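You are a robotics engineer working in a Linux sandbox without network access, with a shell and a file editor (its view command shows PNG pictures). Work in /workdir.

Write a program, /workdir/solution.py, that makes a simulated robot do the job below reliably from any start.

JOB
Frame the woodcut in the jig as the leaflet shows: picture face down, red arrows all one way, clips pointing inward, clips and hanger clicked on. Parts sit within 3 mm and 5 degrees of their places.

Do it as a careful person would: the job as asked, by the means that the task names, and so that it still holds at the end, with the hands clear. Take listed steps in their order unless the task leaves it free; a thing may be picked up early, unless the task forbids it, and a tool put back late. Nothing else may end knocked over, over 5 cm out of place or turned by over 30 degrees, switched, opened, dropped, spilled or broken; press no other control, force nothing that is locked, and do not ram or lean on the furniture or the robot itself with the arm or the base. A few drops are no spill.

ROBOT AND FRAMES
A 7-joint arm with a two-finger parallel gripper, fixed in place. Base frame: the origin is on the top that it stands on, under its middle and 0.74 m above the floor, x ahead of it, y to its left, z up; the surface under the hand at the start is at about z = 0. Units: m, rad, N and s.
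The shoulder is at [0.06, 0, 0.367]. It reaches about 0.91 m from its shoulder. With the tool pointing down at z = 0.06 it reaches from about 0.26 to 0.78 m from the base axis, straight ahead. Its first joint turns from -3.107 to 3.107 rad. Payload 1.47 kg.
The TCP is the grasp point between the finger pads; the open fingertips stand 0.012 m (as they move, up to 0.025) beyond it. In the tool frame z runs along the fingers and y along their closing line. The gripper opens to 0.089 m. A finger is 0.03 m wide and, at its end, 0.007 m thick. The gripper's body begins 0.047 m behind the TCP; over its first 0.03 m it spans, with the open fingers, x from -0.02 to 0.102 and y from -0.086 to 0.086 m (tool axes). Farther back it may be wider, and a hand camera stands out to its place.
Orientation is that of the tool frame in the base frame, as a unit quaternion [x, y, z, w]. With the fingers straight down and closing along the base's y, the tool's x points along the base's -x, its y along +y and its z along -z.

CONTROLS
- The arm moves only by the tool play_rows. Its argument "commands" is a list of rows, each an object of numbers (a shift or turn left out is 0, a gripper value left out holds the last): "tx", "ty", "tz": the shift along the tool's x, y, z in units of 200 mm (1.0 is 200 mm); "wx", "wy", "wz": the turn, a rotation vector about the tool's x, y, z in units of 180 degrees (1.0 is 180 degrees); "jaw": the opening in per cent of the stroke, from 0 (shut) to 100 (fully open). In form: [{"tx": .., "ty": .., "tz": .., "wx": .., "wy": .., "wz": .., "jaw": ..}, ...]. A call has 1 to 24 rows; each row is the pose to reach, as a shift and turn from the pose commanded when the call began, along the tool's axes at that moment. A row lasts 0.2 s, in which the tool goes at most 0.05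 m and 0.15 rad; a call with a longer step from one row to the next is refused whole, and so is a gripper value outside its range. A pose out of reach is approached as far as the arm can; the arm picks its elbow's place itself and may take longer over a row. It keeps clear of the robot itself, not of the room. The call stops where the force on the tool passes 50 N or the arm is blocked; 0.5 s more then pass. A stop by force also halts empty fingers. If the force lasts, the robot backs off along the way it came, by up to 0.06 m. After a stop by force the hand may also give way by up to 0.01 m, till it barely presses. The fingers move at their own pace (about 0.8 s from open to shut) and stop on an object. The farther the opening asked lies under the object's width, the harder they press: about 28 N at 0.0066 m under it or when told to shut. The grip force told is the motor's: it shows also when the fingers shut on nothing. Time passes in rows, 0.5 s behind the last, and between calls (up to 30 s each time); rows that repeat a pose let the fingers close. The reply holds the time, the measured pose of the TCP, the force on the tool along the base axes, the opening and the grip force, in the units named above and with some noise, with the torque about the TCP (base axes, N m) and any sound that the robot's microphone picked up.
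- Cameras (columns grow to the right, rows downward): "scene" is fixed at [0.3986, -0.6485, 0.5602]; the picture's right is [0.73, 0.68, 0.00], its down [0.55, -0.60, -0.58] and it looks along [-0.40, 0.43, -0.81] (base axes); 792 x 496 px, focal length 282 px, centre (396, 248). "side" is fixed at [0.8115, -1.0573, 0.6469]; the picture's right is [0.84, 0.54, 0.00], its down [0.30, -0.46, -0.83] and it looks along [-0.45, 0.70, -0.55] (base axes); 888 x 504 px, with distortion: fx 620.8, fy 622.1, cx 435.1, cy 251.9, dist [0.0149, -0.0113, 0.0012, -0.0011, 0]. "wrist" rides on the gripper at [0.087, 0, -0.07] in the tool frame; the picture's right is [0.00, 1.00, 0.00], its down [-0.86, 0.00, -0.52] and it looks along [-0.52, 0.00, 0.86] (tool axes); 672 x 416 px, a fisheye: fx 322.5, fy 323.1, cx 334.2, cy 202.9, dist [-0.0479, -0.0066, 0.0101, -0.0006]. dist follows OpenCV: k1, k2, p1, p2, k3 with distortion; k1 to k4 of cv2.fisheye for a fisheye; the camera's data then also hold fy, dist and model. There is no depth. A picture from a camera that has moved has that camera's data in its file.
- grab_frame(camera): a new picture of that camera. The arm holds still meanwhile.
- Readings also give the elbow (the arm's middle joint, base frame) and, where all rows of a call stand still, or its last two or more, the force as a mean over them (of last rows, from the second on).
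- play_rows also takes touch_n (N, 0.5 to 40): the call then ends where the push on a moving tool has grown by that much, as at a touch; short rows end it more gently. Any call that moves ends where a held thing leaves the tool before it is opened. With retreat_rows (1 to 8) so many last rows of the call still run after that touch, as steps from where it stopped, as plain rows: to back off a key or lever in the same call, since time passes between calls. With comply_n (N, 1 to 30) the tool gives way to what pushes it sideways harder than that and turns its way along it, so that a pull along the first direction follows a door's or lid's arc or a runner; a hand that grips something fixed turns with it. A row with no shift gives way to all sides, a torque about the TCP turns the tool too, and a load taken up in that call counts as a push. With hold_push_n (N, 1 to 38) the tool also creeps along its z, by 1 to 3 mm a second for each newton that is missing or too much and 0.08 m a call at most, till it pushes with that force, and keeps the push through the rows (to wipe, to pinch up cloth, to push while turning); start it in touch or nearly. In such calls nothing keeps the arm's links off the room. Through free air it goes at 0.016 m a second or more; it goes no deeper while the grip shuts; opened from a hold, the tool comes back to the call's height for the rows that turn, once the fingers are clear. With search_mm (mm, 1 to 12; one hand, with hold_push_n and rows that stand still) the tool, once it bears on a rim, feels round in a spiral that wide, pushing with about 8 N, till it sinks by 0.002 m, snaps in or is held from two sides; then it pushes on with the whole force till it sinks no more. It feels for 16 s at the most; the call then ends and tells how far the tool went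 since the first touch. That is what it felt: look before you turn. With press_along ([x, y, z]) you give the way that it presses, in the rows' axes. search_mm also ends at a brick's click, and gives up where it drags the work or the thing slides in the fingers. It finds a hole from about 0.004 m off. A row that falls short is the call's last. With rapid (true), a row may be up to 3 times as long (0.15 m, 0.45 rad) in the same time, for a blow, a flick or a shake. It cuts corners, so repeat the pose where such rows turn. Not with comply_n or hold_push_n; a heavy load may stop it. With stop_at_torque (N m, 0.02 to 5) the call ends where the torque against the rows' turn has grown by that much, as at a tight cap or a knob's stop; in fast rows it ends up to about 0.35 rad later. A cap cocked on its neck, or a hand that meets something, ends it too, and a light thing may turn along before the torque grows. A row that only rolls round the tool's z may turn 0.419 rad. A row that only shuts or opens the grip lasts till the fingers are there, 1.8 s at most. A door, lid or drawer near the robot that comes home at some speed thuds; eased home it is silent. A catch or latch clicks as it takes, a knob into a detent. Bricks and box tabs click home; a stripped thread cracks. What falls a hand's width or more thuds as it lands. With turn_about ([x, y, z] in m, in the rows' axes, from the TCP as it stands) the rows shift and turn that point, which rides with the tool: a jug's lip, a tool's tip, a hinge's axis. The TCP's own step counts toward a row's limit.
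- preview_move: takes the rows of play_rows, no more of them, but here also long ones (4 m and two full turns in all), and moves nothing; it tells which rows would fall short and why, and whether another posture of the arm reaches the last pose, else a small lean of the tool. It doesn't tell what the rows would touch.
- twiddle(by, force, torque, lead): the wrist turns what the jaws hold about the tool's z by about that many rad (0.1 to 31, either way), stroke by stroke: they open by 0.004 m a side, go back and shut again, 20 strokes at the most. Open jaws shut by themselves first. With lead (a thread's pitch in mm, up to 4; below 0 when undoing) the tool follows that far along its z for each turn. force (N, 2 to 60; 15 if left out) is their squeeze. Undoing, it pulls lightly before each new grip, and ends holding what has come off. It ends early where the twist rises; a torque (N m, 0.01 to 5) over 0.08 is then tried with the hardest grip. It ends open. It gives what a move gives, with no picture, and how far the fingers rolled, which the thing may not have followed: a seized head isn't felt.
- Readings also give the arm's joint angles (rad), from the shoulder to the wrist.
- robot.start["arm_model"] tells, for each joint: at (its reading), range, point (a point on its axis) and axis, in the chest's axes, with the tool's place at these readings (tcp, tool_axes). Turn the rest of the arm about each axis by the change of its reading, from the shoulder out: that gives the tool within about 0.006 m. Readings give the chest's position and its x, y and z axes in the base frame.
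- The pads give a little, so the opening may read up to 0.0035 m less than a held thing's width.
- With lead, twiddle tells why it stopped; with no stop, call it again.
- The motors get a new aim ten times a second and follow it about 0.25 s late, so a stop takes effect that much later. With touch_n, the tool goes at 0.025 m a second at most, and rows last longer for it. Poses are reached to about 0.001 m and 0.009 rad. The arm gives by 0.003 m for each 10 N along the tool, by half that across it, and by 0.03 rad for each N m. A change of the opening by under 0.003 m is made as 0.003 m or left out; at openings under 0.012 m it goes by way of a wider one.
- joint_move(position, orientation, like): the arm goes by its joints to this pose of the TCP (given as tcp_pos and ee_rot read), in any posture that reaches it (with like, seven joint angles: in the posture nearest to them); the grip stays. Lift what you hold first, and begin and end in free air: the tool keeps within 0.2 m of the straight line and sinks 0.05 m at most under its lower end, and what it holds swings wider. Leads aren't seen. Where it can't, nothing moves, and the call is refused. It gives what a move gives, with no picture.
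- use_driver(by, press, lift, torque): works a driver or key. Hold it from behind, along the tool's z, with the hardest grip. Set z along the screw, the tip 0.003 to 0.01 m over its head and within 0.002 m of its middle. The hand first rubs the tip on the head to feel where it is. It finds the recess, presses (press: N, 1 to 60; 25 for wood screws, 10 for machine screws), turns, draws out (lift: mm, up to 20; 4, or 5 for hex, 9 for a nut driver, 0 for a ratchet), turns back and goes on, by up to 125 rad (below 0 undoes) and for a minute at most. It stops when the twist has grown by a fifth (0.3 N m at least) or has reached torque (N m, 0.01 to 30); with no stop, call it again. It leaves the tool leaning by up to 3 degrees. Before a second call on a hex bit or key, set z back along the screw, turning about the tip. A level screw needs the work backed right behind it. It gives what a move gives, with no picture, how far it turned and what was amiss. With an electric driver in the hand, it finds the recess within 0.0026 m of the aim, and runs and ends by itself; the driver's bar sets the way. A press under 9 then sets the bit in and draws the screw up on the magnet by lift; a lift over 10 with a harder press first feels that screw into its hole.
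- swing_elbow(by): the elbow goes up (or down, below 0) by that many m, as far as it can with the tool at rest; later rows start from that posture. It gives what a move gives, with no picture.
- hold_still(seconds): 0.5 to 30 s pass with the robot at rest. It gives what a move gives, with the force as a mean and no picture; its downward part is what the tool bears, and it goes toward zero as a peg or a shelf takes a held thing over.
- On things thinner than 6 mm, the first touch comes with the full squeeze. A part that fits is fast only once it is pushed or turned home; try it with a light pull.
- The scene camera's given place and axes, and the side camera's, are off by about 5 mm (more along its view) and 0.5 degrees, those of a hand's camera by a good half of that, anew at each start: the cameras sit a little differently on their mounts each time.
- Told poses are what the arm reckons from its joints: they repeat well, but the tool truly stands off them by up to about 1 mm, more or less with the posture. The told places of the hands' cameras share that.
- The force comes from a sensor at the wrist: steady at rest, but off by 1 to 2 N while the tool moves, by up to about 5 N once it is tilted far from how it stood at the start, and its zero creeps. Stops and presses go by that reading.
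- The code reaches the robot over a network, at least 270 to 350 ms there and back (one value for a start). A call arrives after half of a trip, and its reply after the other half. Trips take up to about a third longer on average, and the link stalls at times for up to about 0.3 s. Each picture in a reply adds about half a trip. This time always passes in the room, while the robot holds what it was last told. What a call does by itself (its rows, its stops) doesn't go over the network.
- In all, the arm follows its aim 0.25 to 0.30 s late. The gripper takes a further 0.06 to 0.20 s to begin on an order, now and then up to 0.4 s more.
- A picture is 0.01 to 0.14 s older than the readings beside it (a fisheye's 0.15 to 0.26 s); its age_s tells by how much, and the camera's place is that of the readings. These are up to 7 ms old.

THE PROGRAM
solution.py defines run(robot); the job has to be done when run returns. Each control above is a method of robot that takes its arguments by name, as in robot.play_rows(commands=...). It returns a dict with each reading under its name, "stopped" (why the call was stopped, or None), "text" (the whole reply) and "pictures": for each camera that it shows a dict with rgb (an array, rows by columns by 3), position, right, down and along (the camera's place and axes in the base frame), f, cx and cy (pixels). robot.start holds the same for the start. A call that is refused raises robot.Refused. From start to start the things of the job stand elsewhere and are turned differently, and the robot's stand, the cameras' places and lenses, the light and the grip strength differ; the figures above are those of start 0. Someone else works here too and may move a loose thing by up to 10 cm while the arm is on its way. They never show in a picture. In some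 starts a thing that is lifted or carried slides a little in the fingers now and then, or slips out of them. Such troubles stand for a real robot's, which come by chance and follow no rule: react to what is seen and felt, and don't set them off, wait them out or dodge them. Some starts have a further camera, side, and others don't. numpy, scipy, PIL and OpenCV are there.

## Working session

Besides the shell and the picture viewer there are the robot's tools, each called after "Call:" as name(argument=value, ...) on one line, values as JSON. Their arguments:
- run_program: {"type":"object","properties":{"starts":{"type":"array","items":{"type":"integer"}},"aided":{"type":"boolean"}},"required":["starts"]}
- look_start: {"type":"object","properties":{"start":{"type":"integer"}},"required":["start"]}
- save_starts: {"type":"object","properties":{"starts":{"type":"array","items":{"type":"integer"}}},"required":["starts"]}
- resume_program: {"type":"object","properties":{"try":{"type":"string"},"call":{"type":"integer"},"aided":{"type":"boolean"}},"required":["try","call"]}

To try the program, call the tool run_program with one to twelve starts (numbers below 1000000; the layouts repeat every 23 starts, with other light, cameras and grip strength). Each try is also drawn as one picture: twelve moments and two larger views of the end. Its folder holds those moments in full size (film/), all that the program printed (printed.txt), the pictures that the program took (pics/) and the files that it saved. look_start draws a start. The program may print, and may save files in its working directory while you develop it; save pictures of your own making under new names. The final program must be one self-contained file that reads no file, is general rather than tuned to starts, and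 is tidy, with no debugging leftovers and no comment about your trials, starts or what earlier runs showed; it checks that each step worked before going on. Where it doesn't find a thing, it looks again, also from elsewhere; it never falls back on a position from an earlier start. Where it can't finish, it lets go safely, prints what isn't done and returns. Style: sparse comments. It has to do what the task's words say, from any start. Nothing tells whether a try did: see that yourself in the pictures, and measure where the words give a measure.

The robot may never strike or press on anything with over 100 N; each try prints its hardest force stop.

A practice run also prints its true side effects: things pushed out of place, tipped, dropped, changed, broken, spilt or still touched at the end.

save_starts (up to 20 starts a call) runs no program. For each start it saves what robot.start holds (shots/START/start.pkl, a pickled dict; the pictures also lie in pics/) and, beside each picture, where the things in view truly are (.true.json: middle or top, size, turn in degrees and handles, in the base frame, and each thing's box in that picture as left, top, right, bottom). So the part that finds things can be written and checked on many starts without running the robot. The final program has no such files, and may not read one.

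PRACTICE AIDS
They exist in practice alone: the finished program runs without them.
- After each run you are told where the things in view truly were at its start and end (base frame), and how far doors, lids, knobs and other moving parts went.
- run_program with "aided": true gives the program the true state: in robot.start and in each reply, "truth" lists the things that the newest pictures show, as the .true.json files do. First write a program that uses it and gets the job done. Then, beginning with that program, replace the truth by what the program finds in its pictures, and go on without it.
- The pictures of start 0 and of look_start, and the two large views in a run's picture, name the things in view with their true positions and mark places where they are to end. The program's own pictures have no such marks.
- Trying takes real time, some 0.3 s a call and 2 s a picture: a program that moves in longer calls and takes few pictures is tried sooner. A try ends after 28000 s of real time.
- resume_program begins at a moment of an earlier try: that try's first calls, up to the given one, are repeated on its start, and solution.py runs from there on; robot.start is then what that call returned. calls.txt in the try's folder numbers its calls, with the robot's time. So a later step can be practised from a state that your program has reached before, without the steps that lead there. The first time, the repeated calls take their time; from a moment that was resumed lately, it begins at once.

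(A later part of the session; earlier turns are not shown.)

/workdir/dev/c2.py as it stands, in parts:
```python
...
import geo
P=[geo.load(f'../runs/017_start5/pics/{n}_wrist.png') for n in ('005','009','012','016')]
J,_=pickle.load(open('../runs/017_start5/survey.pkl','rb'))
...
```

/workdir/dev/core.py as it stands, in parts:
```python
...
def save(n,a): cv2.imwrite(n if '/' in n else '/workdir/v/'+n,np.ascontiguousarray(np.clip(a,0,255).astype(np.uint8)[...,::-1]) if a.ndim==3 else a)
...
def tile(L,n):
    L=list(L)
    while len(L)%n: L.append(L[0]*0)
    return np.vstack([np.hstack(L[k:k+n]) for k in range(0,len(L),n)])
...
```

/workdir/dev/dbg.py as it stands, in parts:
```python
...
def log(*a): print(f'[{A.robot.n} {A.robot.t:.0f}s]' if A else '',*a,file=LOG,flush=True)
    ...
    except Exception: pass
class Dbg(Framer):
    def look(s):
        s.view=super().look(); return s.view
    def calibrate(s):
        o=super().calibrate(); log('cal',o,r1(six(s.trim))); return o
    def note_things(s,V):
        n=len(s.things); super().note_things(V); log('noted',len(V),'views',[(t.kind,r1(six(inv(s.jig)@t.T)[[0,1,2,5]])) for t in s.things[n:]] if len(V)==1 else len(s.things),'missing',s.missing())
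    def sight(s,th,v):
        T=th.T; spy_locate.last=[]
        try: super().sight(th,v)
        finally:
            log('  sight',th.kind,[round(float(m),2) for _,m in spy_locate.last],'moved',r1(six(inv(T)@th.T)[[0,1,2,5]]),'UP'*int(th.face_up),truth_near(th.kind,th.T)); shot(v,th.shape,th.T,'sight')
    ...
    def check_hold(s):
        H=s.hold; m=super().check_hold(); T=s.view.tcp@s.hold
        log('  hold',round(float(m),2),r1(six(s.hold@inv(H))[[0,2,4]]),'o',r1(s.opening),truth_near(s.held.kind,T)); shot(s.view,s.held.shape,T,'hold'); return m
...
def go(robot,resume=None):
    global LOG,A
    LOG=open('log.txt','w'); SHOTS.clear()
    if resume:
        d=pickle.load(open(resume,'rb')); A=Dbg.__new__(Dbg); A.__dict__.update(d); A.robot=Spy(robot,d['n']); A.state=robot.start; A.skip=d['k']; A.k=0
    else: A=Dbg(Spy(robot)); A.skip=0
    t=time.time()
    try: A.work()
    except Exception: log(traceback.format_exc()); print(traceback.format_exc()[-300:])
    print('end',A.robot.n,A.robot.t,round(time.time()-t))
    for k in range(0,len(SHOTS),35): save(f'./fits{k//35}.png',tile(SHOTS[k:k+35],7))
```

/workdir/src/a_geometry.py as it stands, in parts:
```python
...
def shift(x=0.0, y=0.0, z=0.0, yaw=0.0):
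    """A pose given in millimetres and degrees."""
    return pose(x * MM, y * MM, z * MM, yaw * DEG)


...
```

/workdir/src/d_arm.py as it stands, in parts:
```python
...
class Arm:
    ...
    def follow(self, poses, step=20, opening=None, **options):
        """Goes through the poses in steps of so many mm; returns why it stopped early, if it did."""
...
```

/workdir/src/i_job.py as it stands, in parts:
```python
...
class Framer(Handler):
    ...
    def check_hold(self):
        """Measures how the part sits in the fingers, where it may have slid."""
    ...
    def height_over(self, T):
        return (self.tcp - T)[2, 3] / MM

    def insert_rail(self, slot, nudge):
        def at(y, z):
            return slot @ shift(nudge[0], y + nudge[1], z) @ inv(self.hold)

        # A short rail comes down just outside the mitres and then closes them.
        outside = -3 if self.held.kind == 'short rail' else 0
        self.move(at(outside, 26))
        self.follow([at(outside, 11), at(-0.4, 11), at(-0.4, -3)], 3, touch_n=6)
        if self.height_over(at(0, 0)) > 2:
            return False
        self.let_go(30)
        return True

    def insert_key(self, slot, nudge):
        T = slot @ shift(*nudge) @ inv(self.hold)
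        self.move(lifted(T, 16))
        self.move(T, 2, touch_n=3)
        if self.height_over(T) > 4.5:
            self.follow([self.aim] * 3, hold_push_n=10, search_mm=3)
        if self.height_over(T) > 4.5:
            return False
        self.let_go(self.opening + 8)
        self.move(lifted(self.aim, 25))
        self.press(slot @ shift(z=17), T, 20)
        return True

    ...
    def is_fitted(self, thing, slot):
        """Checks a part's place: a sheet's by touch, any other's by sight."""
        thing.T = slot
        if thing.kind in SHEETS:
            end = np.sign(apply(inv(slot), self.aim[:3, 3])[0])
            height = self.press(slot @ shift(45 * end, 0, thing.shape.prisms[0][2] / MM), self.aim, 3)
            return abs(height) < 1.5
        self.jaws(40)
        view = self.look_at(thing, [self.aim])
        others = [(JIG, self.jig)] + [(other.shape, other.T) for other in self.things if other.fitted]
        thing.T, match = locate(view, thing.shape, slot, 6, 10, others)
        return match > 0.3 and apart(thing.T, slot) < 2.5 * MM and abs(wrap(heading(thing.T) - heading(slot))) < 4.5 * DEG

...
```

```bash
cd /workdir/runs/018_start0; cut -c1-150 log.txt | head -120
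```

```text
[17 28s] cal True [-0.9, 4.1, -2.8, -0.3, 0.3, -0.1]
[65 122s] noted 15 views 17 missing []
[65 122s] STEP 1 long rail
[69 159s]   sight long rail [0.58] moved [1.0, 0.1, 0.0, -0.1]  true[-0.7, -0.2, 0.0, 0.0] tilt0
[75 170s]   took long rail tilt 0 w 22 22.0 fits True short 0.0
[78 173s]   hold 0.74 [0.1, 0.1, 0.3] o 22.0 true[-0.3, 0.1, -0.1, 0.1] tilt0
[80 178s]    height 4.5 F [-0.9, 0.0, -0.4]
[84 182s]   hold 0.69 [-0.6, -0.1, 1.4] o 22.0 true[0.0, -0.1, -3.1, 0.0] tilt2
[86 188s]    height -0.4 F [0.0, 0.4, 0.4]
[92 195s]   fitted True [0.69] [0.0, 0.4, -0.1] true[-0.4, 0.1, -0.2, 0.1] tilt0
[92 195s] STEP 2 long rail
[96 204s]   sight long rail [0.89] moved [-0.7, -1.2, 0.0, 0.0]  true[-0.3, -0.1, 0.0, 0.1] tilt0
[102 216s]   took long rail tilt 15 w 22 22.0 fits False short 0.2
[109 234s]   set aside
[113 242s]   sight long rail [0.71] moved [-0.5, -0.1, 0.0, -0.1]  true[-0.5, 0.1, 0.0, 0.1] tilt0
[119 253s]   took long rail tilt 0 w 22 22.0 fits True short 0.1
[124 262s]   hold 0.69 [-0.7, 0.2, 0.3] o 22.0 true[-0.2, -0.4, -0.1, 0.4] tilt0
[126 267s]    height -0.4 F [0.3, 0.8, 0.7]
[132 274s]   fitted True [0.67] [1.0, 0.2, -0.3] true[-0.4, -0.1, -0.2, 0.1] tilt0
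[132 274s] STEP 3 short rail
[136 280s]   sight short rail [0.72] moved [0.2, -0.3, 0.0, 0.2]  true[-0.4, -0.5, 0.0, -0.3] tilt0
[142 292s]   took short rail tilt 0 w 22 22.0 fits True short -0.1
[147 298s]   hold 0.78 [0.1, 0.1, -0.1] o 22.0 true[-0.5, -0.7, -0.2, 0.1] tilt0
[149 304s]    height -0.3 F [-0.5, 0.3, 0.6]
[155 310s]   fitted True [0.41] [-0.1, 0.3, 0.0] true[-0.7, -0.5, -0.2, 0.1] tilt0
[155 310s] STEP 4 short rail
[159 318s]   sight short rail [0.75] moved [1.0, 0.6, 0.0, -0.3]  true[-0.7, 0.0, 0.0, -0.3] tilt0
[165 329s]   took short rail tilt 0 w 22 22.0 fits True short 0.1
[171 338s]   hold 0.75 [-0.1, 0.2, 0.1] o 22.0 true[-1.0, 0.6, -0.0, -0.0] tilt0
[173 343s]    height -0.2 F [0.2, 0.1, 0.5]
[179 350s]   fitted True [0.42] [-0.2, 0.3, 0.1] true[-1.0, 0.5, -0.2, 0.1] tilt0
[179 350s] STEP 5 key
[183 357s]   sight key [0.46] moved [0.4, -0.3, 0.0, 1.4]  true[-0.4, -0.5, 0.0, -0.1] tilt0
[189 368s]   took key tilt 0 w 9.5 9.5 fits True short -0.0
[194 375s]   hold 0.0 [-0.7, 0.4, -0.7] o 9.5 true[-1.1, -0.2, 0.4, 0.1] tilt0
[196 379s]    height 0.8 F [0.2, -0.4, 0.0]
[196 379s]    height 0.8 F [0.2, -0.4, 0.0]
[201 388s]    height 0.2 F [-0.2, -0.2, 0.9]
[208 397s]   fitted True [0.48] [-0.5, 0.1, 0.2] true[-0.7, 0.4, 0.3, 0.1] tilt0
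[208 397s] STEP 6 key
[212 405s]   sight key [0.5] moved [-0.0, 0.8, 0.0, 0.0]  true[0.2, -0.5, 0.0, -0.2] tilt0
[218 416s]   took key tilt 0 w 9.5 9.5 fits True short 0.7
[221 420s]   hold 0.0 [-0.5, 0.4, -0.8] o 9.5 true[-0.5, -0.1, 0.2, 0.1] tilt0
[223 425s]    height 0.3 F [-0.2, -0.3, -0.1]
[223 425s]    height 0.3 F [-0.2, -0.3, -0.1]
[228 434s]    height 0.5 F [-0.4, -0.5, 0.5]
[235 442s]   fitted True [0.48] [-0.4, 0.1, 0.5] true[-0.1, -0.1, 0.3, 0.1] tilt0
[235 442s] STEP 7 key
[239 448s]   sight key [0.45] moved [0.1, 0.1, 0.0, -0.1]  true[-0.5, -0.3, 0.0, 0.7] tilt0
[245 460s]   took key tilt 0 w 9.5 9.5 fits True short 0.5
[250 466s]   hold 0.07 [0.7, -0.4, 0.4] o 9.5 true[-0.0, 0.2, -0.1, 0.2] tilt0
[252 471s]    height 0.7 F [0.1, -0.3, 0.2]
[252 471s]    height 0.7 F [0.1, -0.3, 0.2]
[257 479s]    height 0.3 F [-0.2, -0.1, 0.6]
[264 489s]   fitted True [0.48] [0.6, 0.3, -0.3] true[0.3, 0.3, 0.3, 0.1] tilt0
[264 489s] STEP 8 key
[270 500s]   sight key [0.63] moved [-0.3, -0.1, 0.0, 0.3]  true[-0.1, -0.3, 0.0, -0.0] tilt0
[276 511s]   took key tilt 0 w 9.5 9.5 fits True short 0.4
[281 522s]   hold 0.07 [0.2, 0.4, 0.0] o 9.5 true[-0.2, 0.6, 0.5, 0.1] tilt0
[283 526s]    height 0.3 F [-0.2, -0.5, -0.3]
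[283 526s]    height 0.3 F [-0.2, -0.5, -0.3]
[288 535s]    height 0.4 F [-0.1, -0.6, -0.1]
[295 544s]   fitted True [0.48] [-0.1, 0.3, 0.3] true[-0.3, 0.4, 0.3, 0.1] tilt0
[295 544s] STEP 9 pane
[299 550s]   sight pane [0.9, 0.44] moved [-0.3, -0.3, 0.0, 0.1]  true[-0.1, 0.2, 0.0, -0.4] tilt0
[305 563s]   took pane tilt 0 w 58 58.0 fits True short 0.0
[308 569s]   hold 0.53 [-0.2, 0.1, 0.0] o 58.0 true[2.0, 0.6, -10.0, 0.8] tilt8
[310 573s]    height 0.2 F [-0.2, -0.7, -0.6]
[315 583s]    height -0.4 F [-0.2, -0.8, -0.2]
[316 584s]   fitted True [] [0.0, 0.0, 0.0] 
[316 584s] STEP 10 mount
[320 592s]   sight mount [0.82, 0.25] moved [-0.1, 0.3, 0.0, 0.0]  true[-0.1, -0.0, 0.0, -0.4] tilt0
[326 604s]   took mount tilt 0 w 58 58.0 fits True short -0.6
[329 610s]   hold 0.78 [0.6, -0.2, 0.0] o 58.0 true[0.6, 0.7, -8.3, 0.6] tilt6
[331 615s]    height 0.0 F [-0.3, -0.5, -0.4]
[336 624s]    height -2.5 F [-0.4, -0.8, -0.2]
[337 626s]   fitted False [] [0.0, 0.0, 0.0] 
[337 626s]   TROUBLE the mount is out of reach
[337 626s]   TROUBLE the mount is out of reach
[337 626s]   TROUBLE the mount is out of reach
[337 626s]   TROUBLE the mount is out of reach
[337 626s]   TROUBLE the mount is out of reach
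[337 626s]   TROUBLE the mount is out of reach
[337 626s]   TROUBLE the mount is out of reach
[337 626s] Traceback (most recent call last):
  File "/workdir/dev/dbg.py", line 77, in go
    try: A.work()
         ~~~~~~^^
  File "/workdir/src/i_job.py", line 151, in work
    self.step(kind, self.jig @ slot)
    ~~~~~~~~~^^^^^^^^^^^^^^^^^^^^^^^
  File "/workdir/dev/dbg.py", line 65, in step
    log('STEP',s.k,kind); super().step(kind,slot)
                          ~~~~~~~~~~~~^^^^^^^^^^^
  File "/workdir/src/i_job.py", line 162, in step
    raise Trouble(f'the {kind} could not be fitted')
core.Trouble: the mount could not be fitted
```

View /workdir/runs/018_start0/fits0.png

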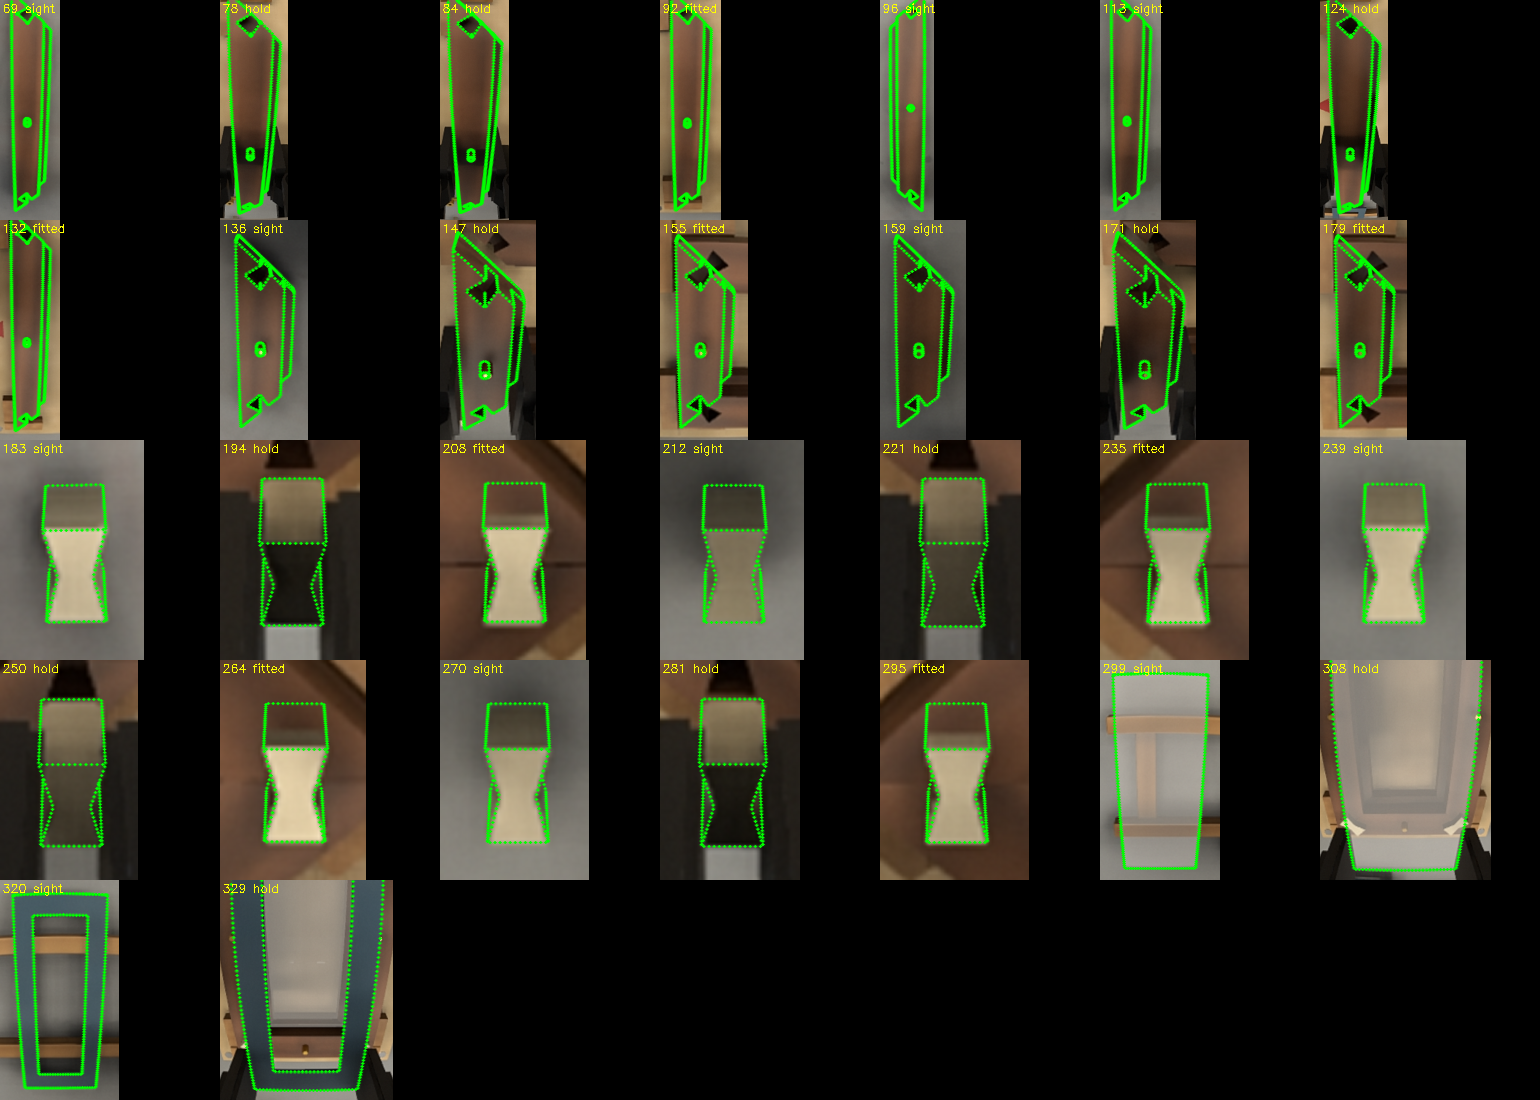

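```bash
cd /workdir; python3 - <<'E'
s=open('src/i_job.py').read()
s=s.replace("slot @ shift(45 * end, 0, thing","slot @ shift(45 * end, 14, thing")
s=s.replace("""        if self.height_over(T) > 4.5:
            self.follow([self.aim] * 3, hold_push_n=10, search_mm=3)
        if self.height_over(T) > 4.5:
            return False
""","""        if not self.feel_in(T):
            return False
""")
s=s.replace("""    def insert_rail(""","""    def feel_in(self, T):
        \"\"\"Feels round for the way in if the part has met a rim.\"\"\"
        if self.height_over(T) < 4.5:
            return True
        self.follow([self.aim] * 3, hold_push_n=10, search_mm=3)
        return self.height_over(T) < 4.5

    def insert_rail(""")
open('src/i_job.py','w').write(s)
s=open('dev/dbg.py').read()
s=s.replace("H=s.hold; m=super().check_hold(); T=s.view.tcp@s.hold","H=s.hold; m=super().check_hold(); T=s.view.tcp@s.hold; keep('hold',s,s.held.kind,H)")
s=s.replace("class Dbg(","""def keep(tag,s,kind,T):
    d={k:v for k,v in s.view.__dict__.items() if k!='edges'}; d['rgb']=d['rgb'].astype(np.uint8)
    pickle.dump(dict(view=d,kind=kind,T=T,mount=s.mount,jig=s.jig,truth=s.robot.truth,opening=s.opening),open(f'{tag}{s.robot.n}.pkl','wb'))
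class Dbg(""")
s=s.replace("        try: super().sight(th,v)","        keep('sight',s,th.kind,T)\n        try: super().sight(th,v)")
s=s.replace("    print('end',","    print('end',A.k,")
s=s.replace("print(traceback.format_exc()[-300:])","print(traceback.format_exc()[-100:])")
s=s.replace("    t=time.time()\n","    t=time.time(); A.k=0; core.print=lambda *a:None\n")
open('dev/dbg.py','w').write(s)
E
cat > dev/show.sh <<'E'
#!/bin/bash
# show.sh RUN [from-step]: condensed log
for d in /workdir/runs/$1*; do echo "=== $(basename $d)"; grep -E "TROUBLE|STOP|fitted False|missing \['|Error|Trouble|cal False|heard (?!snap)" $d/log.txt | cut -c1-${2:-140} | uniq -f2 | head -${3:-12}; done
E
chmod +x dev/show.sh; df -h /workdir | tail -1; du -sh runs
```

```text
/dev/vda        252G  2.0G   80G   3% /
439M	runs
```

Call:
run_program(starts=[0,1,2,3], aided=true)

```text
start 0: the program ran to its end; ended at 856 s after 464 calls; force stops 0; side effects: none; picture: runs/019_start0/film.png
truly, at the start (base frame, m): long frame rail middle [0.459, -0.29, 0.015], turned 107.0 degrees; long frame rail middle [0.468, -0.629, 0.015], turned -115.0 degrees; short frame rail middle [0.561, -0.071, 0.015], turned -64.0 degrees; short frame rail middle [0.395, 0.033, 0.015], turned 93.0 degrees; dovetail key middle [0.297, -0.044, 0.009], turned -119.0 degrees; dovetail key middle [0.179, -0.282, 0.009], turned 110.0 degrees; dovetail key middle [0.61, -0.269, 0.009], turned 162.0 degrees; dovetail key middle [0.369, -0.121, 0.009], turned 93.0 degrees; acrylic pane middle [0.345, -0.649, 0.014], turned 87.0 degrees; window mount middle [0.255, -0.645, 0.013], turned 87.0 degrees; woodcut card middle [0.165, -0.641, 0.013], turned 87.0 degrees; backing board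 middle [0.231, -0.147, 0.017], turned 98.0 degrees; frame clip middle [0.392, -0.057, 0.006], turned -169.0 degrees; frame clip middle [0.565, -0.196, 0.006], turned -88.0 degrees; frame clip middle [0.201, -0.456, 0.006], turned -141.0 degrees; frame clip middle [0.367, -0.202, 0.006], turned 107.0 degrees
truly, at the end (base frame, m): long frame rail middle [0.338, -0.381, 0.024], turned 90.0 degrees; long frame rail middle [0.262, -0.38, 0.024], turned -90.0 degrees; short frame rail middle [0.3, -0.297, 0.024], turned 180.0 degrees; short frame rail middle [0.3, -0.463, 0.024], turned 0.0 degrees; dovetail key middle [0.338, -0.464, 0.028], turned -135.0 degrees; dovetail key middle [0.261, -0.464, 0.028], turned -46.0 degrees; dovetail key middle [0.261, -0.297, 0.028], turned -135.0 degrees; dovetail key middle [0.339, -0.297, 0.028], turned 135.0 degrees; acrylic pane middle [0.3, -0.38, 0.02], turned 90.0 degrees; window mount middle [0.299, -0.381, 0.023], turned 90.0 degrees; woodcut card middle [0.3, -0.378, 0.029], turned -90.0 degrees; backing board middle [0.231, -0.147, 0.017], turned 98.0 degrees; frame clip middle [0.392, -0.057, 0.006], turned -169.0 degrees; frame clip middle [0.565, -0.196, 0.006], turned -88.0 degrees; frame clip middle [0.201, -0.456, 0.006], turned -141.0 degrees; frame clip middle [0.367, -0.202, 0.006], turned 107.0 degrees
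tep
    raise Trouble(f'the {kind} could not be fitted')
core.Trouble: the card could not be fitted

end 11 464 856.0 407

start 1: the program ran to its end; ended at 684 s after 383 calls; force stops 0; side effects: fr print is still touched; picture: runs/019_start1/film.png
truly, at the start (base frame, m): long frame rail middle [0.691, 0.074, 0.015], turned 161.0 degrees; long frame rail middle [0.829, -0.018, 0.015], turned 66.0 degrees; short frame rail middle [0.34, 0.266, 0.015], turned -91.0 degrees; short frame rail middle [0.435, 0.337, 0.015], turned 134.0 degrees; dovetail key middle [0.61, 0.019, 0.009], turned 150.0 degrees; dovetail key middle [0.352, -0.123, 0.009], turned -105.0 degrees; dovetail key middle [0.428, 0.158, 0.009], turned 61.0 degrees; dovetail key middle [0.473, 0.065, 0.009], turned -139.0 degrees; acrylic pane middle [0.72, -0.24, 0.014], turned 134.0 degrees; window mount middle [0.656, -0.303, 0.013], turned 134.0 degrees; woodcut card middle [0.591, -0.366, 0.013], turned 134.0 degrees; backing board middle [0.338, 0.089, 0.017], turned 147.0 degrees; frame clip middle [0.524, 0.043, 0.006], turned 68.0 degrees; frame clip middle [0.496, 0.218, 0.006], turned -176.0 degrees; frame clip middle [0.368, -0.161, 0.006], turned -128.0 degrees; frame clip middle [0.585, 0.167, 0.006], turned 124.0 degrees
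truly, at the end (base frame, m): long frame rail middle [0.489, -0.119, 0.024], turned -45.0 degrees; long frame rail middle [0.543, -0.065, 0.024], turned 135.0 degrees; short frame rail middle [0.575, -0.151, 0.024], turned 46.0 degrees; short frame rail middle [0.457, -0.033, 0.024], turned -135.0 degrees; dovetail key middle [0.602, -0.124, 0.028], turned 87.0 degrees; dovetail key middle [0.485, -0.006, 0.028], turned -180.0 degrees; dovetail key middle [0.429, -0.06, 0.028], turned 89.0 degrees; dovetail key middle [0.548, -0.178, 0.028], turned -180.0 degrees; acrylic pane middle [0.516, -0.092, 0.02], turned -45.0 degrees; window mount middle [0.516, -0.093, 0.023], turned -45.0 degrees; woodcut card middle [0.654, -0.303, 0.073], turned 134.0 degrees; backing board middle [0.338, 0.089, 0.017], turned 147.0 degrees; frame clip middle [0.524, 0.043, 0.006], turned 68.0 degrees; frame clip middle [0.496, 0.218, 0.006], turned -176.0 degrees; frame clip middle [0.368, -0.161, 0.006], turned -128.0 degrees; frame clip middle [0.585, 0.167, 0.006], turned 124.0 degrees
line 53, in _answer
Refused: it found no way there; nothing moved

end 11 383 683.4 336

start 2: the program ran to its end; ended at 114 s after 65 calls; force stops 0; side effects: none; picture: runs/019_start2/film.png
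truly, at the start (base frame, m): long frame rail middle [0.504, -0.394, 0.015], turned 153.0 degrees; long frame rail middle [0.497, -0.599, 0.015], turned -96.0 degrees; short frame rail middle [0.344, -0.042, 0.015], turned -37.0 degrees; short frame rail middle [0.321, -0.157, 0.015], turned 46.0 degrees; dovetail key middle [0.298, -0.339, 0.009], turned -75.0 degrees; dovetail key middle [0.455, -0.096, 0.009], turned 105.0 degrees; dovetail key middle [0.413, -0.179, 0.009], turned -156.0 degrees; dovetail key middle [0.424, -0.221, 0.009], turned 120.0 degrees; acrylic pane middle [0.319, -0.732, 0.014], turned 93.0 degrees; window mount middle [0.229, -0.736, 0.013], turned 93.0 degrees; woodcut card middle [0.139, -0.741, 0.013], turned 93.0 degrees; backing board middle [0.134, -0.219, 0.017], turned 106.0 degrees; frame clip middle [0.345, -0.595, 0.006], turned 26.0 degrees; frame clip middle [0.359, -0.449, 0.006], turned -80.0 degrees; frame clip middle [0.158, -0.521, 0.006], turned 3.0 degrees; frame clip middle [0.228, -0.255, 0.006], turned 60.0 degrees
truly, at the end (base frame, m): long frame rail middle [0.504, -0.394, 0.015], turned 153.0 degrees; long frame rail middle [0.497, -0.599, 0.015], turned -96.0 degrees; short frame rail middle [0.344, -0.042, 0.015], turned -37.0 degrees; short frame rail middle [0.321, -0.157, 0.015], turned 46.0 degrees; dovetail key middle [0.298, -0.339, 0.009], turned -75.0 degrees; dovetail key middle [0.455, -0.096, 0.009], turned 105.0 degrees; dovetail key middle [0.413, -0.179, 0.009], turned -156.0 degrees; dovetail key middle [0.424, -0.221, 0.009], turned 120.0 degrees; acrylic pane middle [0.319, -0.732, 0.014], turned 93.0 degrees; window mount middle [0.229, -0.736, 0.013], turned 93.0 degrees; woodcut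 card middle [0.139, -0.741, 0.013], turned 93.0 degrees; backing board middle [0.134, -0.219, 0.017], turned 106.0 degrees; frame clip middle [0.345, -0.595, 0.006], turned 26.0 degrees; frame clip middle [0.359, -0.449, 0.006], turned -80.0 degrees; frame clip middle [0.158, -0.521, 0.006], turned 3.0 degrees; frame clip middle [0.228, -0.255, 0.006], turned 60.0 degrees
", line 132, in travel
    raise Trouble('there is no free way')
core.Trouble: there is no free way

end 0 65 112.9 51

start 3: the program ran to its end; ended at 740 s after 426 calls; force stops 0; side effects: none; picture: runs/019_start3/film.png
truly, at the start (base frame, m): long frame rail middle [0.516, -0.481, 0.015], turned 35.0 degrees; long frame rail middle [0.513, -0.643, 0.015], turned 16.0 degrees; short frame rail middle [0.388, -0.271, 0.015], turned 177.0 degrees; short frame rail middle [0.351, -0.122, 0.015], turned 126.0 degrees; dovetail key middle [0.229, -0.337, 0.009], turned 35.0 degrees; dovetail key middle [0.209, -0.562, 0.009], turned -50.0 degrees; dovetail key middle [0.491, -0.23, 0.009], turned 168.0 degrees; dovetail key middle [0.491, -0.27, 0.009], turned 65.0 degrees; acrylic pane middle [0.346, -0.74, 0.014], turned 105.0 degrees; window mount middle [0.259, -0.763, 0.013], turned 105.0 degrees; woodcut card middle [0.172, -0.786, 0.013], turned 105.0 degrees; backing board middle [0.196, -0.206, 0.017], turned 80.0 degrees; frame clip middle [0.527, -0.053, 0.006], turned 69.0 degrees; frame clip middle [0.593, -0.177, 0.006], turned 54.0 degrees; frame clip middle [0.442, -0.379, 0.006], turned -19.0 degrees; frame clip middle [0.321, -0.328, 0.006], turned -12.0 degrees
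truly, at the end (base frame, m): long frame rail middle [0.338, -0.48, 0.024], turned 90.0 degrees; long frame rail middle [0.262, -0.48, 0.024], turned -90.0 degrees; short frame rail middle [0.3, -0.397, 0.024], turned 180.0 degrees; short frame rail middle [0.3, -0.563, 0.024], turned 0.0 degrees; dovetail key middle [0.281, -0.385, 0.04], turned 98.0 degrees; dovetail key middle [0.339, -0.397, 0.028], turned -43.0 degrees; dovetail key middle [0.262, -0.564, 0.028], turned -45.0 degrees; dovetail key middle [0.261, -0.397, 0.028], turned -134.0 degrees; acrylic pane middle [0.346, -0.74, 0.014], turned 105.0 degrees; window mount middle [0.259, -0.763, 0.013], turned 105.0 degrees; woodcut card middle [0.172, -0.786, 0.013], turned 105.0 degrees; backing board middle [0.196, -0.206, 0.017], turned 80.0 degrees; frame clip middle [0.527, -0.053, 0.006], turned 69.0 degrees; frame clip middle [0.593, -0.177, 0.006], turned 54.0 degrees; frame clip middle [0.442, -0.379, 0.006], turned -19.0 degrees; frame clip middle [0.321, -0.328, 0.006], turned -12.0 degrees
step
    raise Trouble(f'the {kind} could not be fitted')
core.Trouble: the key could not be fitted

end 8 426 739.8 356
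```

```bash
cd /workdir/runs; f(){ sed -n "/STEP $2 /,\$p" $1/log.txt | grep -v '^  ' | uniq | cut -c1-140 | head -$3; echo; }; f 019_start0 11 24; f 019_start1 11 6;  grep -A1 'File "/workdir/src' 019_start1/log.txt | grep File | tail -3; f 019_start3 8 24; grep -E "TROUBLE|STOP" 019_start[01]/log.txt | cut -c1-150 | uniq; tail -12 019_start2/log.txt | grep File
```

```text
[392 730s] STEP 11 card
[396 736s]   sight card [0.93, 0.45] moved [-0.7, -0.2, 0.0, -0.0] UP true[-0.2, 0.0, 0.0, 179.7] tilt0
[400 743s]   sight card [0.95, 0.46] moved [0.1, 0.1, 0.0, 0.1] UP true[-0.3, -0.1, 0.0, 179.6] tilt0
[406 755s]   took card tilt 35 w 58 58.0 fits True short 0.1
[415 777s]   turned
[419 784s]   sight card [0.4, 0.97] moved [13.1, -0.5, 0.0, 179.2]  true[0.4, 0.2, 0.0, 179.8] tilt180
[423 792s]   sight card [0.41, 0.97] moved [0.4, 0.1, 0.0, 0.0]  true[0.1, 0.2, 0.0, 179.8] tilt180
[429 804s]   took card tilt 0 w 58 58.0 fits True short -3.2
[432 808s]   hold 0.1 [0.2, 0.1, 0.9] o 58.0 true[0.4, 0.5, -12.2, -179.8] tilt174
[434 813s]    height 4.1 F [-0.7, -0.7, 0.1]
[438 817s]   hold 0.13 [0.4, 0.2, 0.3] o 58.0 true[0.5, 0.5, -12.6, -179.6] tilt174
[440 821s]    height 11.2 F [-0.9, -0.5, -0.4]
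[444 825s]   hold 0.32 [1.1, 0.0, 0.2] o 58.0 true[1.8, 0.3, -12.7, -179.6] tilt173
[446 829s]    height 3.9 F [-1.0, -0.7, 0.1]
[450 833s]   hold 0.36 [0.1, 0.2, -0.1] o 58.0 true[1.7, 0.2, -12.0, -179.6] tilt174
[452 838s]    height 2.8 F [-0.6, -0.4, -0.7]
[456 842s]   hold 0.55 [0.6, 0.4, -0.5] o 58.0 true[3.2, 0.1, -7.3, -179.6] tilt175
[458 846s]    height 0.4 F [-0.7, -0.6, -0.8]
[463 855s]    height 6.3 F [-0.9, -0.7, 0.0]
[464 856s]   fitted False [] [0.0, 0.0, 0.0] 
[464 856s]   TROUBLE the card is out of reach
[464 856s] Traceback (most recent call last):
core.Trouble: the card could not be fitted


[356 637s] STEP 11 card
[360 644s]   sight card [0.9, 0.44] moved [-0.4, 0.1, 0.0, -0.1] UP true[-0.1, 0.5, 0.0, -0.3] tilt0
[366 656s]   took card tilt 0 w 58 58.1 fits False short 0.3
[371 666s]   set aside
[376 672s]   sight card [0.91, 0.46] moved [0.1, 0.8, 0.0, 0.2] UP true[-0.2, 0.1, 0.0, -0.5] tilt0
[382 683s]   took card tilt 35 w 58 58.1 fits True short 0.2

  File "/workdir/src/h_gripping.py", line 215, in turn_over
  File "/workdir/src/f_room.py", line 140, in travel
  File "/workdir/src/d_arm.py", line 121, in swing
[319 567s] STEP 8 key
[325 575s]   sight key [0.1] moved [-0.0, 0.0, 0.0, 0.0]  
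[325 575s]   TROUBLE the key is no longer where it was
[329 582s] noted 1 views [] missing ['key']
[332 588s] noted 1 views [] missing ['key']
[335 594s] noted 1 views [] missing ['key']
[338 599s] noted 1 views [] missing ['key']
[341 604s] noted 1 views [] missing ['key']
[344 608s] noted 1 views [] missing ['key']
[347 613s] noted 1 views [] missing ['key']
[351 619s] noted 1 views [] missing ['key']
[354 627s] noted 1 views [] missing ['key']
[357 633s] noted 1 views [] missing ['key']
[360 638s] noted 1 views [] missing ['key']
[364 645s] noted 1 views [('key', [131.7, 24.9, -8.5, 46.2])] missing []
[369 653s]   sight key [0.04] moved [0.0, -0.0, 0.0, 0.0]  
[369 653s]   TROUBLE the key is no longer where it was
[373 659s] noted 1 views [] missing ['key']
[376 664s] noted 1 views [] missing ['key']
[379 668s] noted 1 views [] missing ['key']
[382 672s] noted 1 views [] missing ['key']
[385 676s] noted 1 views [('key', [132.0, 23.7, -8.5, 46.4])] missing []
[389 684s]   sight key [0.1] moved [0.0, -0.0, 0.0, 0.0]  
[389 684s]   TROUBLE the key is no longer where it was

019_start0/log.txt:[98 216s]     STOP joint_move the held thing left the tool; the commanded pose is now the measured one
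019_start0/log.txt:[98 216s]   TROUBLE the arm was stopped on its way
019_start0/log.txt:[211 404s]     STOP play_rows stopped in row 5: the held thing left the tool; the commanded pose is now the measured one
019_start0/log.txt:[211 404s]   TROUBLE the part has slipped out
019_start0/log.txt:[227 440s]     STOP play_rows stopped in row 3: it sank and bears again, or is held from two sides; the commanded pose is now the m
019_start0/log.txt:[290 545s]     STOP joint_move the held thing left the tool; the commanded pose is now the measured one
019_start0/log.txt:[290 545s]   TROUBLE the arm was stopped on its way
019_start0/log.txt:[352 656s]     STOP play_rows stopped in row 8: the held thing left the tool; the commanded pose is now the measured one
019_start0/log.txt:[352 656s]   TROUBLE the part has slipped out
019_start0/log.txt:[367 684s]     STOP joint_move the held thing left the tool; the commanded pose is now the measured one
019_start0/log.txt:[367 684s]   TROUBLE the arm was stopped on its way
019_start0/log.txt:[464 856s]   TROUBLE the card is out of reach
019_start1/log.txt:[78 167s]   TROUBLE the grip on the long rail failed
019_start1/log.txt:[82 173s]   TROUBLE the long rail is no longer where it was
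  File "/workdir/src/g_looking.py", line 154, in survey
  File "/workdir/src/g_looking.py", line 120, in viewpoints
  File "/workdir/src/f_room.py", line 132, in travel
```

```bash
cd /workdir/runs; grep -B3 -A6 -E "left the tool" 019_start0/log.txt | grep -v TROUBLE | uniq | cut -c1-130; sed -n '/STEP 1 /,/STEP 2 /p' 019_start1/log.txt | cut -c1-130 | head -12; sed -n '/STEP 7 /,/STEP 8 /p' 019_start3/log.txt | cut -c1-130; cd ../dev; python3 - <<'E'
from core import *
import geo,glob
L=[]
for run,ns in (('019_start0',(102,215,294,356,371)),('019_start3',(325,329,364,369))):
    G=sorted(glob.glob(f'../runs/{run}/pics/*wrist.png'))
    for n in ns:
        f=min(G,key=lambda g:abs(int(g.split('/')[-1][:3])-n)); im=cv2.resize(cv2.imread(f)[...,::-1],(500,310),interpolation=cv2.INTER_AREA); cv2.putText(im,f.split('/')[-1][:3],(2,14),0,.5,(255,255,0)); L.append(im)
save('a.png',tile(L,3))
E
```

```text
[90 196s]   sight long rail [0.86] moved [-0.6, -0.1, 0.0, -0.0]  true[-0.5, -0.3, 0.0, 0.2] tilt0
[96 208s]   took long rail tilt 15 w 22 22.0 fits False short -0.4
[98 216s]     heard thud
[98 216s]     STOP joint_move the held thing left the tool; the commanded pose is now the measured one
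[102 224s] noted 1 views [('long rail', [-75.4, -153.7, -9.0, -9.2])] missing []
[106 230s]   sight long rail [0.78] moved [-0.5, -0.1, 0.0, -0.1]  true[0.0, 0.8, 0.0, 0.5] tilt0
[112 241s]   took long rail tilt 0 w 22 22.0 fits True short -0.2
[117 250s]   hold 0.63 [-0.2, 0.4, -0.0] o 22.0 true[-0.8, -0.0, 0.1, 0.3] tilt0
[119 255s]    height -0.6 F [0.1, -0.1, 0.4]
--
[201 386s]   fitted True [0.52] [0.5, -0.4, 0.2] true[-0.2, -0.3, 0.5, 0.2] tilt0
[201 386s] STEP 6 key
[205 393s]   sight key [0.4] moved [-0.1, -0.1, 0.0, -1.2]  true[0.4, -0.8, 0.0, -0.4] tilt0
[211 404s]     STOP play_rows stopped in row 5: the held thing left the tool; the commanded pose is now the measured one
[215 410s]   sight key [0.58] moved [-0.1, 0.9, 0.0, -0.4]  true[-0.3, -0.4, 0.0, 0.6] tilt0
[221 422s]   took key tilt 0 w 9.5 9.5 fits True short 0.4
[224 426s]   hold 0.08 [1.1, 0.0, 0.2] o 9.5 true[0.8, 0.6, -0.2, 0.3] tilt1
[226 429s]    height 12.3 F [0.1, -0.2, -0.1]
[227 440s]     STOP play_rows stopped in row 3: it sank and bears again, or is held from two sides; the commanded pose is now the 
--
[279 524s] noted 1 views [('key', [336.8, 2.8, -9.0, -25.3])] missing []
[283 531s]   sight key [0.65] moved [-0.4, 1.0, 0.0, -2.7]  true[-0.7, 0.0, 0.0, 0.2] tilt0
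[289 543s]   took key tilt 0 w 9.5 9.5 fits True short -0.1
[290 545s]     STOP joint_move the held thing left the tool; the commanded pose is now the measured one
[294 553s] noted 1 views [('key', [172.3, -97.8, -9.0, -67.0])] missing []
[298 562s]   sight key [0.58] moved [0.9, 0.2, 0.0, -0.9]  true[-0.4, -0.1, 0.0, 0.1] tilt0
[304 573s]   took key tilt 0 w 9.5 9.5 fits True short -0.0
[307 578s]   hold 0.84 [0.0, 0.4, 0.0] o 9.5 true[-0.7, 0.9, 0.4, 0.4] tilt0
[309 583s]    height 0.1 F [-0.6, -0.5, -0.2]
--
[342 637s]   fitted True [] [0.0, 0.0, 0.0] 
[342 637s] STEP 10 mount
[346 643s]   sight mount [0.79, 0.24] moved [0.0, -0.9, 0.0, -0.1]  true[0.1, 0.2, 0.0, -0.2] tilt0
[352 656s]     STOP play_rows stopped in row 8: the held thing left the tool; the commanded pose is now the measured one
[356 663s] noted 1 views [('mount', [-262.0, 44.3, 3.0, -3.2])] missing []
[360 670s]   sight mount [0.78, 0.21] moved [0.7, -0.2, 0.0, 0.1]  true[0.5, 0.4, 0.0, 0.3] tilt0
[366 683s]   took mount tilt 0 w 58 58.0 fits True short 0.1
[367 684s]     STOP joint_move the held thing left the tool; the commanded pose is now the measured one
[371 691s] noted 1 views [('mount', [-253.3, 45.0, 3.0, -4.1])] missing []
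[375 698s]   sight mount [0.8, 0.23] moved [0.7, -0.1, 0.0, 0.0]  true[-0.2, 0.7, 0.0, 0.3] tilt0
[381 711s]   took mount tilt 0 w 58 58.0 fits True short 0.1
[384 714s]   hold 0.58 [0.7, 0.2, -0.5] o 58.0 true[-1.8, 0.8, -7.9, 0.1] tilt6
[386 719s]    height -0.1 F [-0.5, -0.3, -0.8]
[66 116s] STEP 1 long rail
[71 154s]   sight long rail [0.65] moved [-0.4, 0.0, 0.0, -0.2]  true[-0.4, 0.4, 0.0, 0.3] tilt0
[78 167s]   TROUBLE the grip on the long rail failed
[82 173s]   sight long rail [0.0] moved [-0.0, 0.0, 0.0, -0.0]  
[82 173s]   TROUBLE the long rail is no longer where it was
[86 184s]   sight long rail [0.41] moved [-1.7, -1.1, 0.0, 0.0]  true[0.4, -0.2, 0.0, -0.4] tilt0
[92 196s]   took long rail tilt 45 w 4.9 4.8 fits False short -0.4
[99 211s]   set aside
[103 221s]   sight long rail [0.46] moved [0.1, -0.2, 0.0, -0.0]  true[0.9, -0.8, 0.0, 0.0] tilt0
[109 232s]   took long rail tilt 0 w 22 22.1 fits True short -0.3
[112 238s]   hold 0.69 [-1.2, 0.5, -0.2] o 22.1 true[-0.8, 0.3, -0.1, -0.3] tilt0
[114 243s]    height -0.3 F [-0.5, 0.3, 0.0]
[256 457s] STEP 7 key
[260 463s] noted 1 views [] missing ['key']
[263 468s] noted 1 views [] missing ['key']
[266 472s] noted 1 views [('key', [205.6, -277.0, -8.5, -99.4])] missing ['key']
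[269 477s] noted 1 views [] missing ['key']
[272 486s] noted 1 views [] missing ['key']
[275 493s] noted 1 views [] missing ['key']
[278 498s] noted 1 views [] missing ['key']
[281 506s] noted 1 views [] missing ['key']
[284 510s] noted 1 views [] missing ['key']
[287 514s] noted 1 views [] missing ['key']
[290 518s] noted 1 views [('key', [132.3, 2.2, -8.5, -123.2])] missing []
[294 525s]   sight key [0.66] moved [0.6, -0.4, 0.0, -1.2]  true[1.1, 0.5, 0.0, -0.4] tilt0
[300 536s]   took key tilt 0 w 9.5 9.6 fits True short 0.4
[305 544s]   hold 0.03 [-0.2, 0.3, -0.3] o 9.6 true[-0.4, -0.2, -0.0, -0.1] tilt0
[307 549s]    height 0.4 F [0.0, -0.2, 0.2]
[312 558s]    height 0.5 F [-0.3, -0.3, 0.5]
[319 567s]   fitted True [0.48] [-0.6, 0.1, -0.6] true[-1.1, -0.1, 1.0, -0.1] tilt0
[319 567s] STEP 8 key
```

View /workdir/v/a.png

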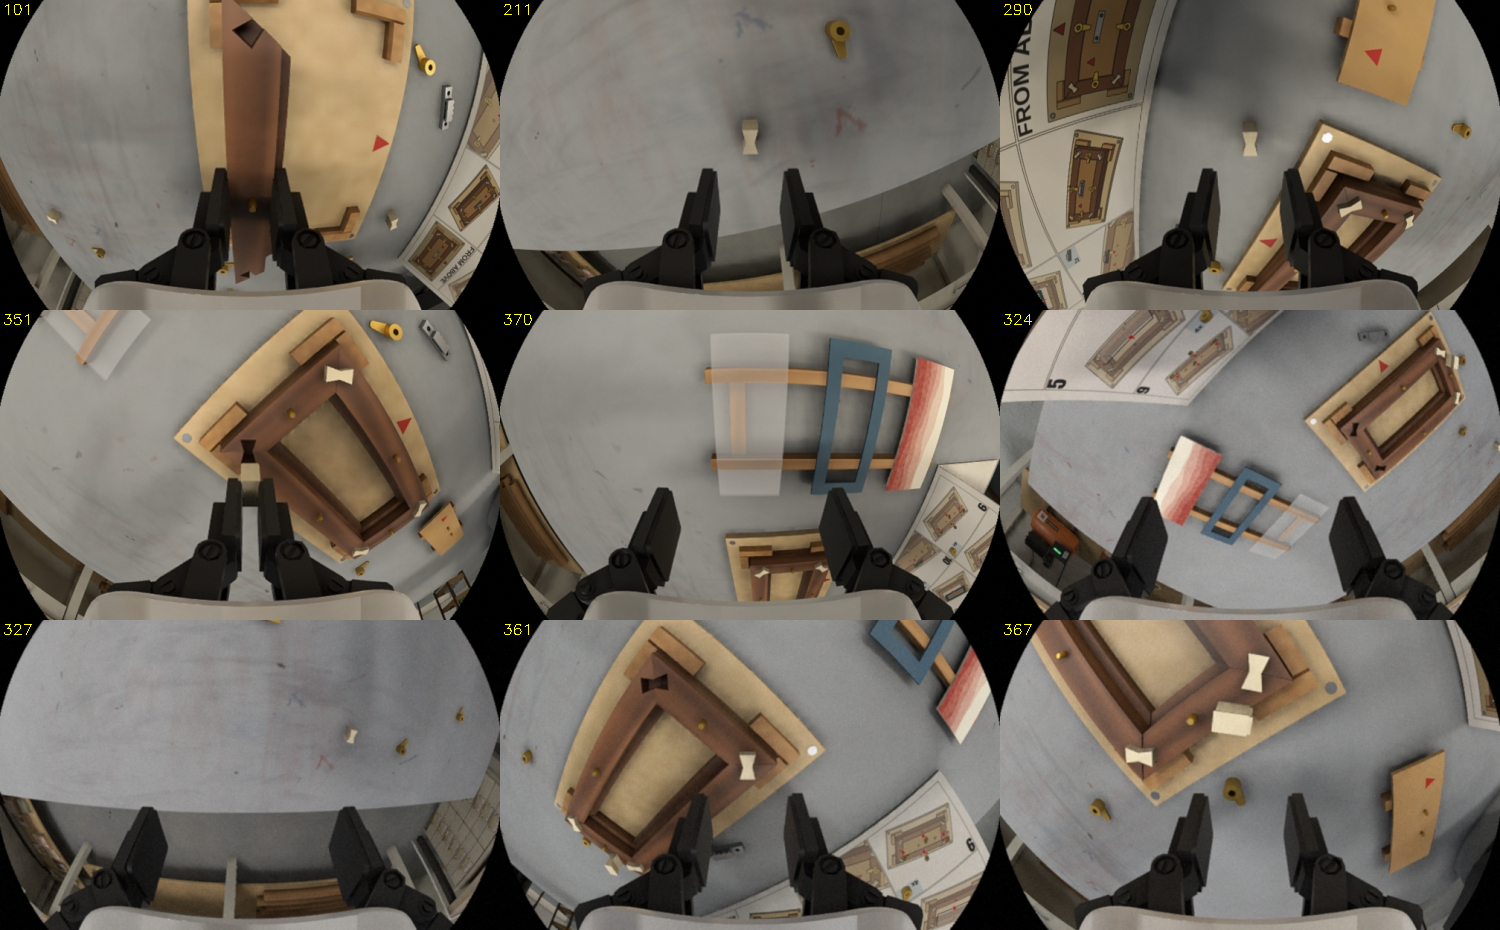

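```bash
cd /workdir/runs; sed -n '/STEP 5 /,/STEP 7 /p' 019_start3/log.txt | cut -c1-150; grep -n -E "^(9[5-9]|21[01]|289|290|35[12]|36[67]) " 019_start0/calls.txt; ls 019_start0/pics | grep wrist.png | tr -d '\n' | sed 's/_wrist.png/ /g' | cut -c1-300
```

```text
[168 314s] STEP 5 key
[172 319s]   sight key [0.64] moved [-0.8, 0.0, 0.0, -1.6]  true[0.4, 0.2, 0.0, -0.1] tilt0
[179 331s]   TROUBLE the grip on the key failed
[183 335s]   sight key [0.01] moved [-0.0, -0.0, 0.0, 0.0]  
[183 335s]   TROUBLE the key is no longer where it was
[189 347s]   sight key [0.52] moved [-0.9, -0.8, 0.0, -0.7]  true[0.1, 0.3, 0.0, -0.2] tilt0
[195 358s]   took key tilt 0 w 9.5 9.6 fits True short -0.0
[196 362s]     STOP joint_move the held thing left the tool; the commanded pose is now the measured one
[196 362s]   TROUBLE the arm was stopped on its way
[200 369s]   sight key [0.69] moved [-0.5, -0.1, 0.0, 1.5]  true[-0.5, 0.7, 0.0, 0.2] tilt0
[206 380s]   took key tilt 0 w 9.5 9.6 fits True short 0.2
[211 388s]   hold 0.07 [-0.4, 0.2, 0.4] o 9.6 true[0.4, -0.4, 0.1, -0.1] tilt0
[213 393s]    height 0.6 F [0.0, -0.2, 0.3]
[218 401s]    height 0.6 F [0.1, -0.1, 0.6]
[225 410s]   fitted True [0.48] [-0.7, -0.6, -0.9] true[-0.5, -0.6, 1.0, -0.1] tilt0
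[225 410s] STEP 6 key
[231 419s]   sight key [0.72] moved [-1.1, 0.5, 0.0, -2.2]  true[0.3, -0.4, 0.0, -0.6] tilt0
[237 430s]   took key tilt 0 w 9.5 9.6 fits True short -0.1
[242 435s]   hold 0.03 [0.1, 0.2, -0.6] o 9.6 true[-0.4, 0.2, -0.1, 0.1] tilt0
[244 439s]    height 1.1 F [-0.6, 0.1, 2.0]
[249 448s]    height 0.6 F [0.1, -0.3, 0.6]
[256 457s]   fitted True [0.48] [-0.3, 0.5, 2.5] true[-1.3, -0.1, 1.0, 1.9] tilt0
[256 457s] STEP 7 key
95:95 206.1 s play_rows
96:96 208.4 s play_rows
97:97 210.5 s joint_move
98:98 215.6 s joint_move
99:99 218.3 s play_rows
210:210 402.1 s play_rows
211:211 403.8 s play_rows
289:289 542.7 s play_rows
290:290 544.6 s joint_move
351:351 653.3 s play_rows
352:352 655.7 s play_rows
366:366 682.9 s play_rows
367:367 683.8 s joint_move
000 005 009 012 016 025 030 034 038 042 046 051 055 059 063 067 071 074 080 085 090 101 110 115 129 134 146 155 159 172 180 185 198 207 211 223 238 242 253 263 279 285 290 299 314 318 322 326 338 342 351 366 370 380 392 403 407 419 423 432 445 449 469 473 483 489 495 501 507 
```

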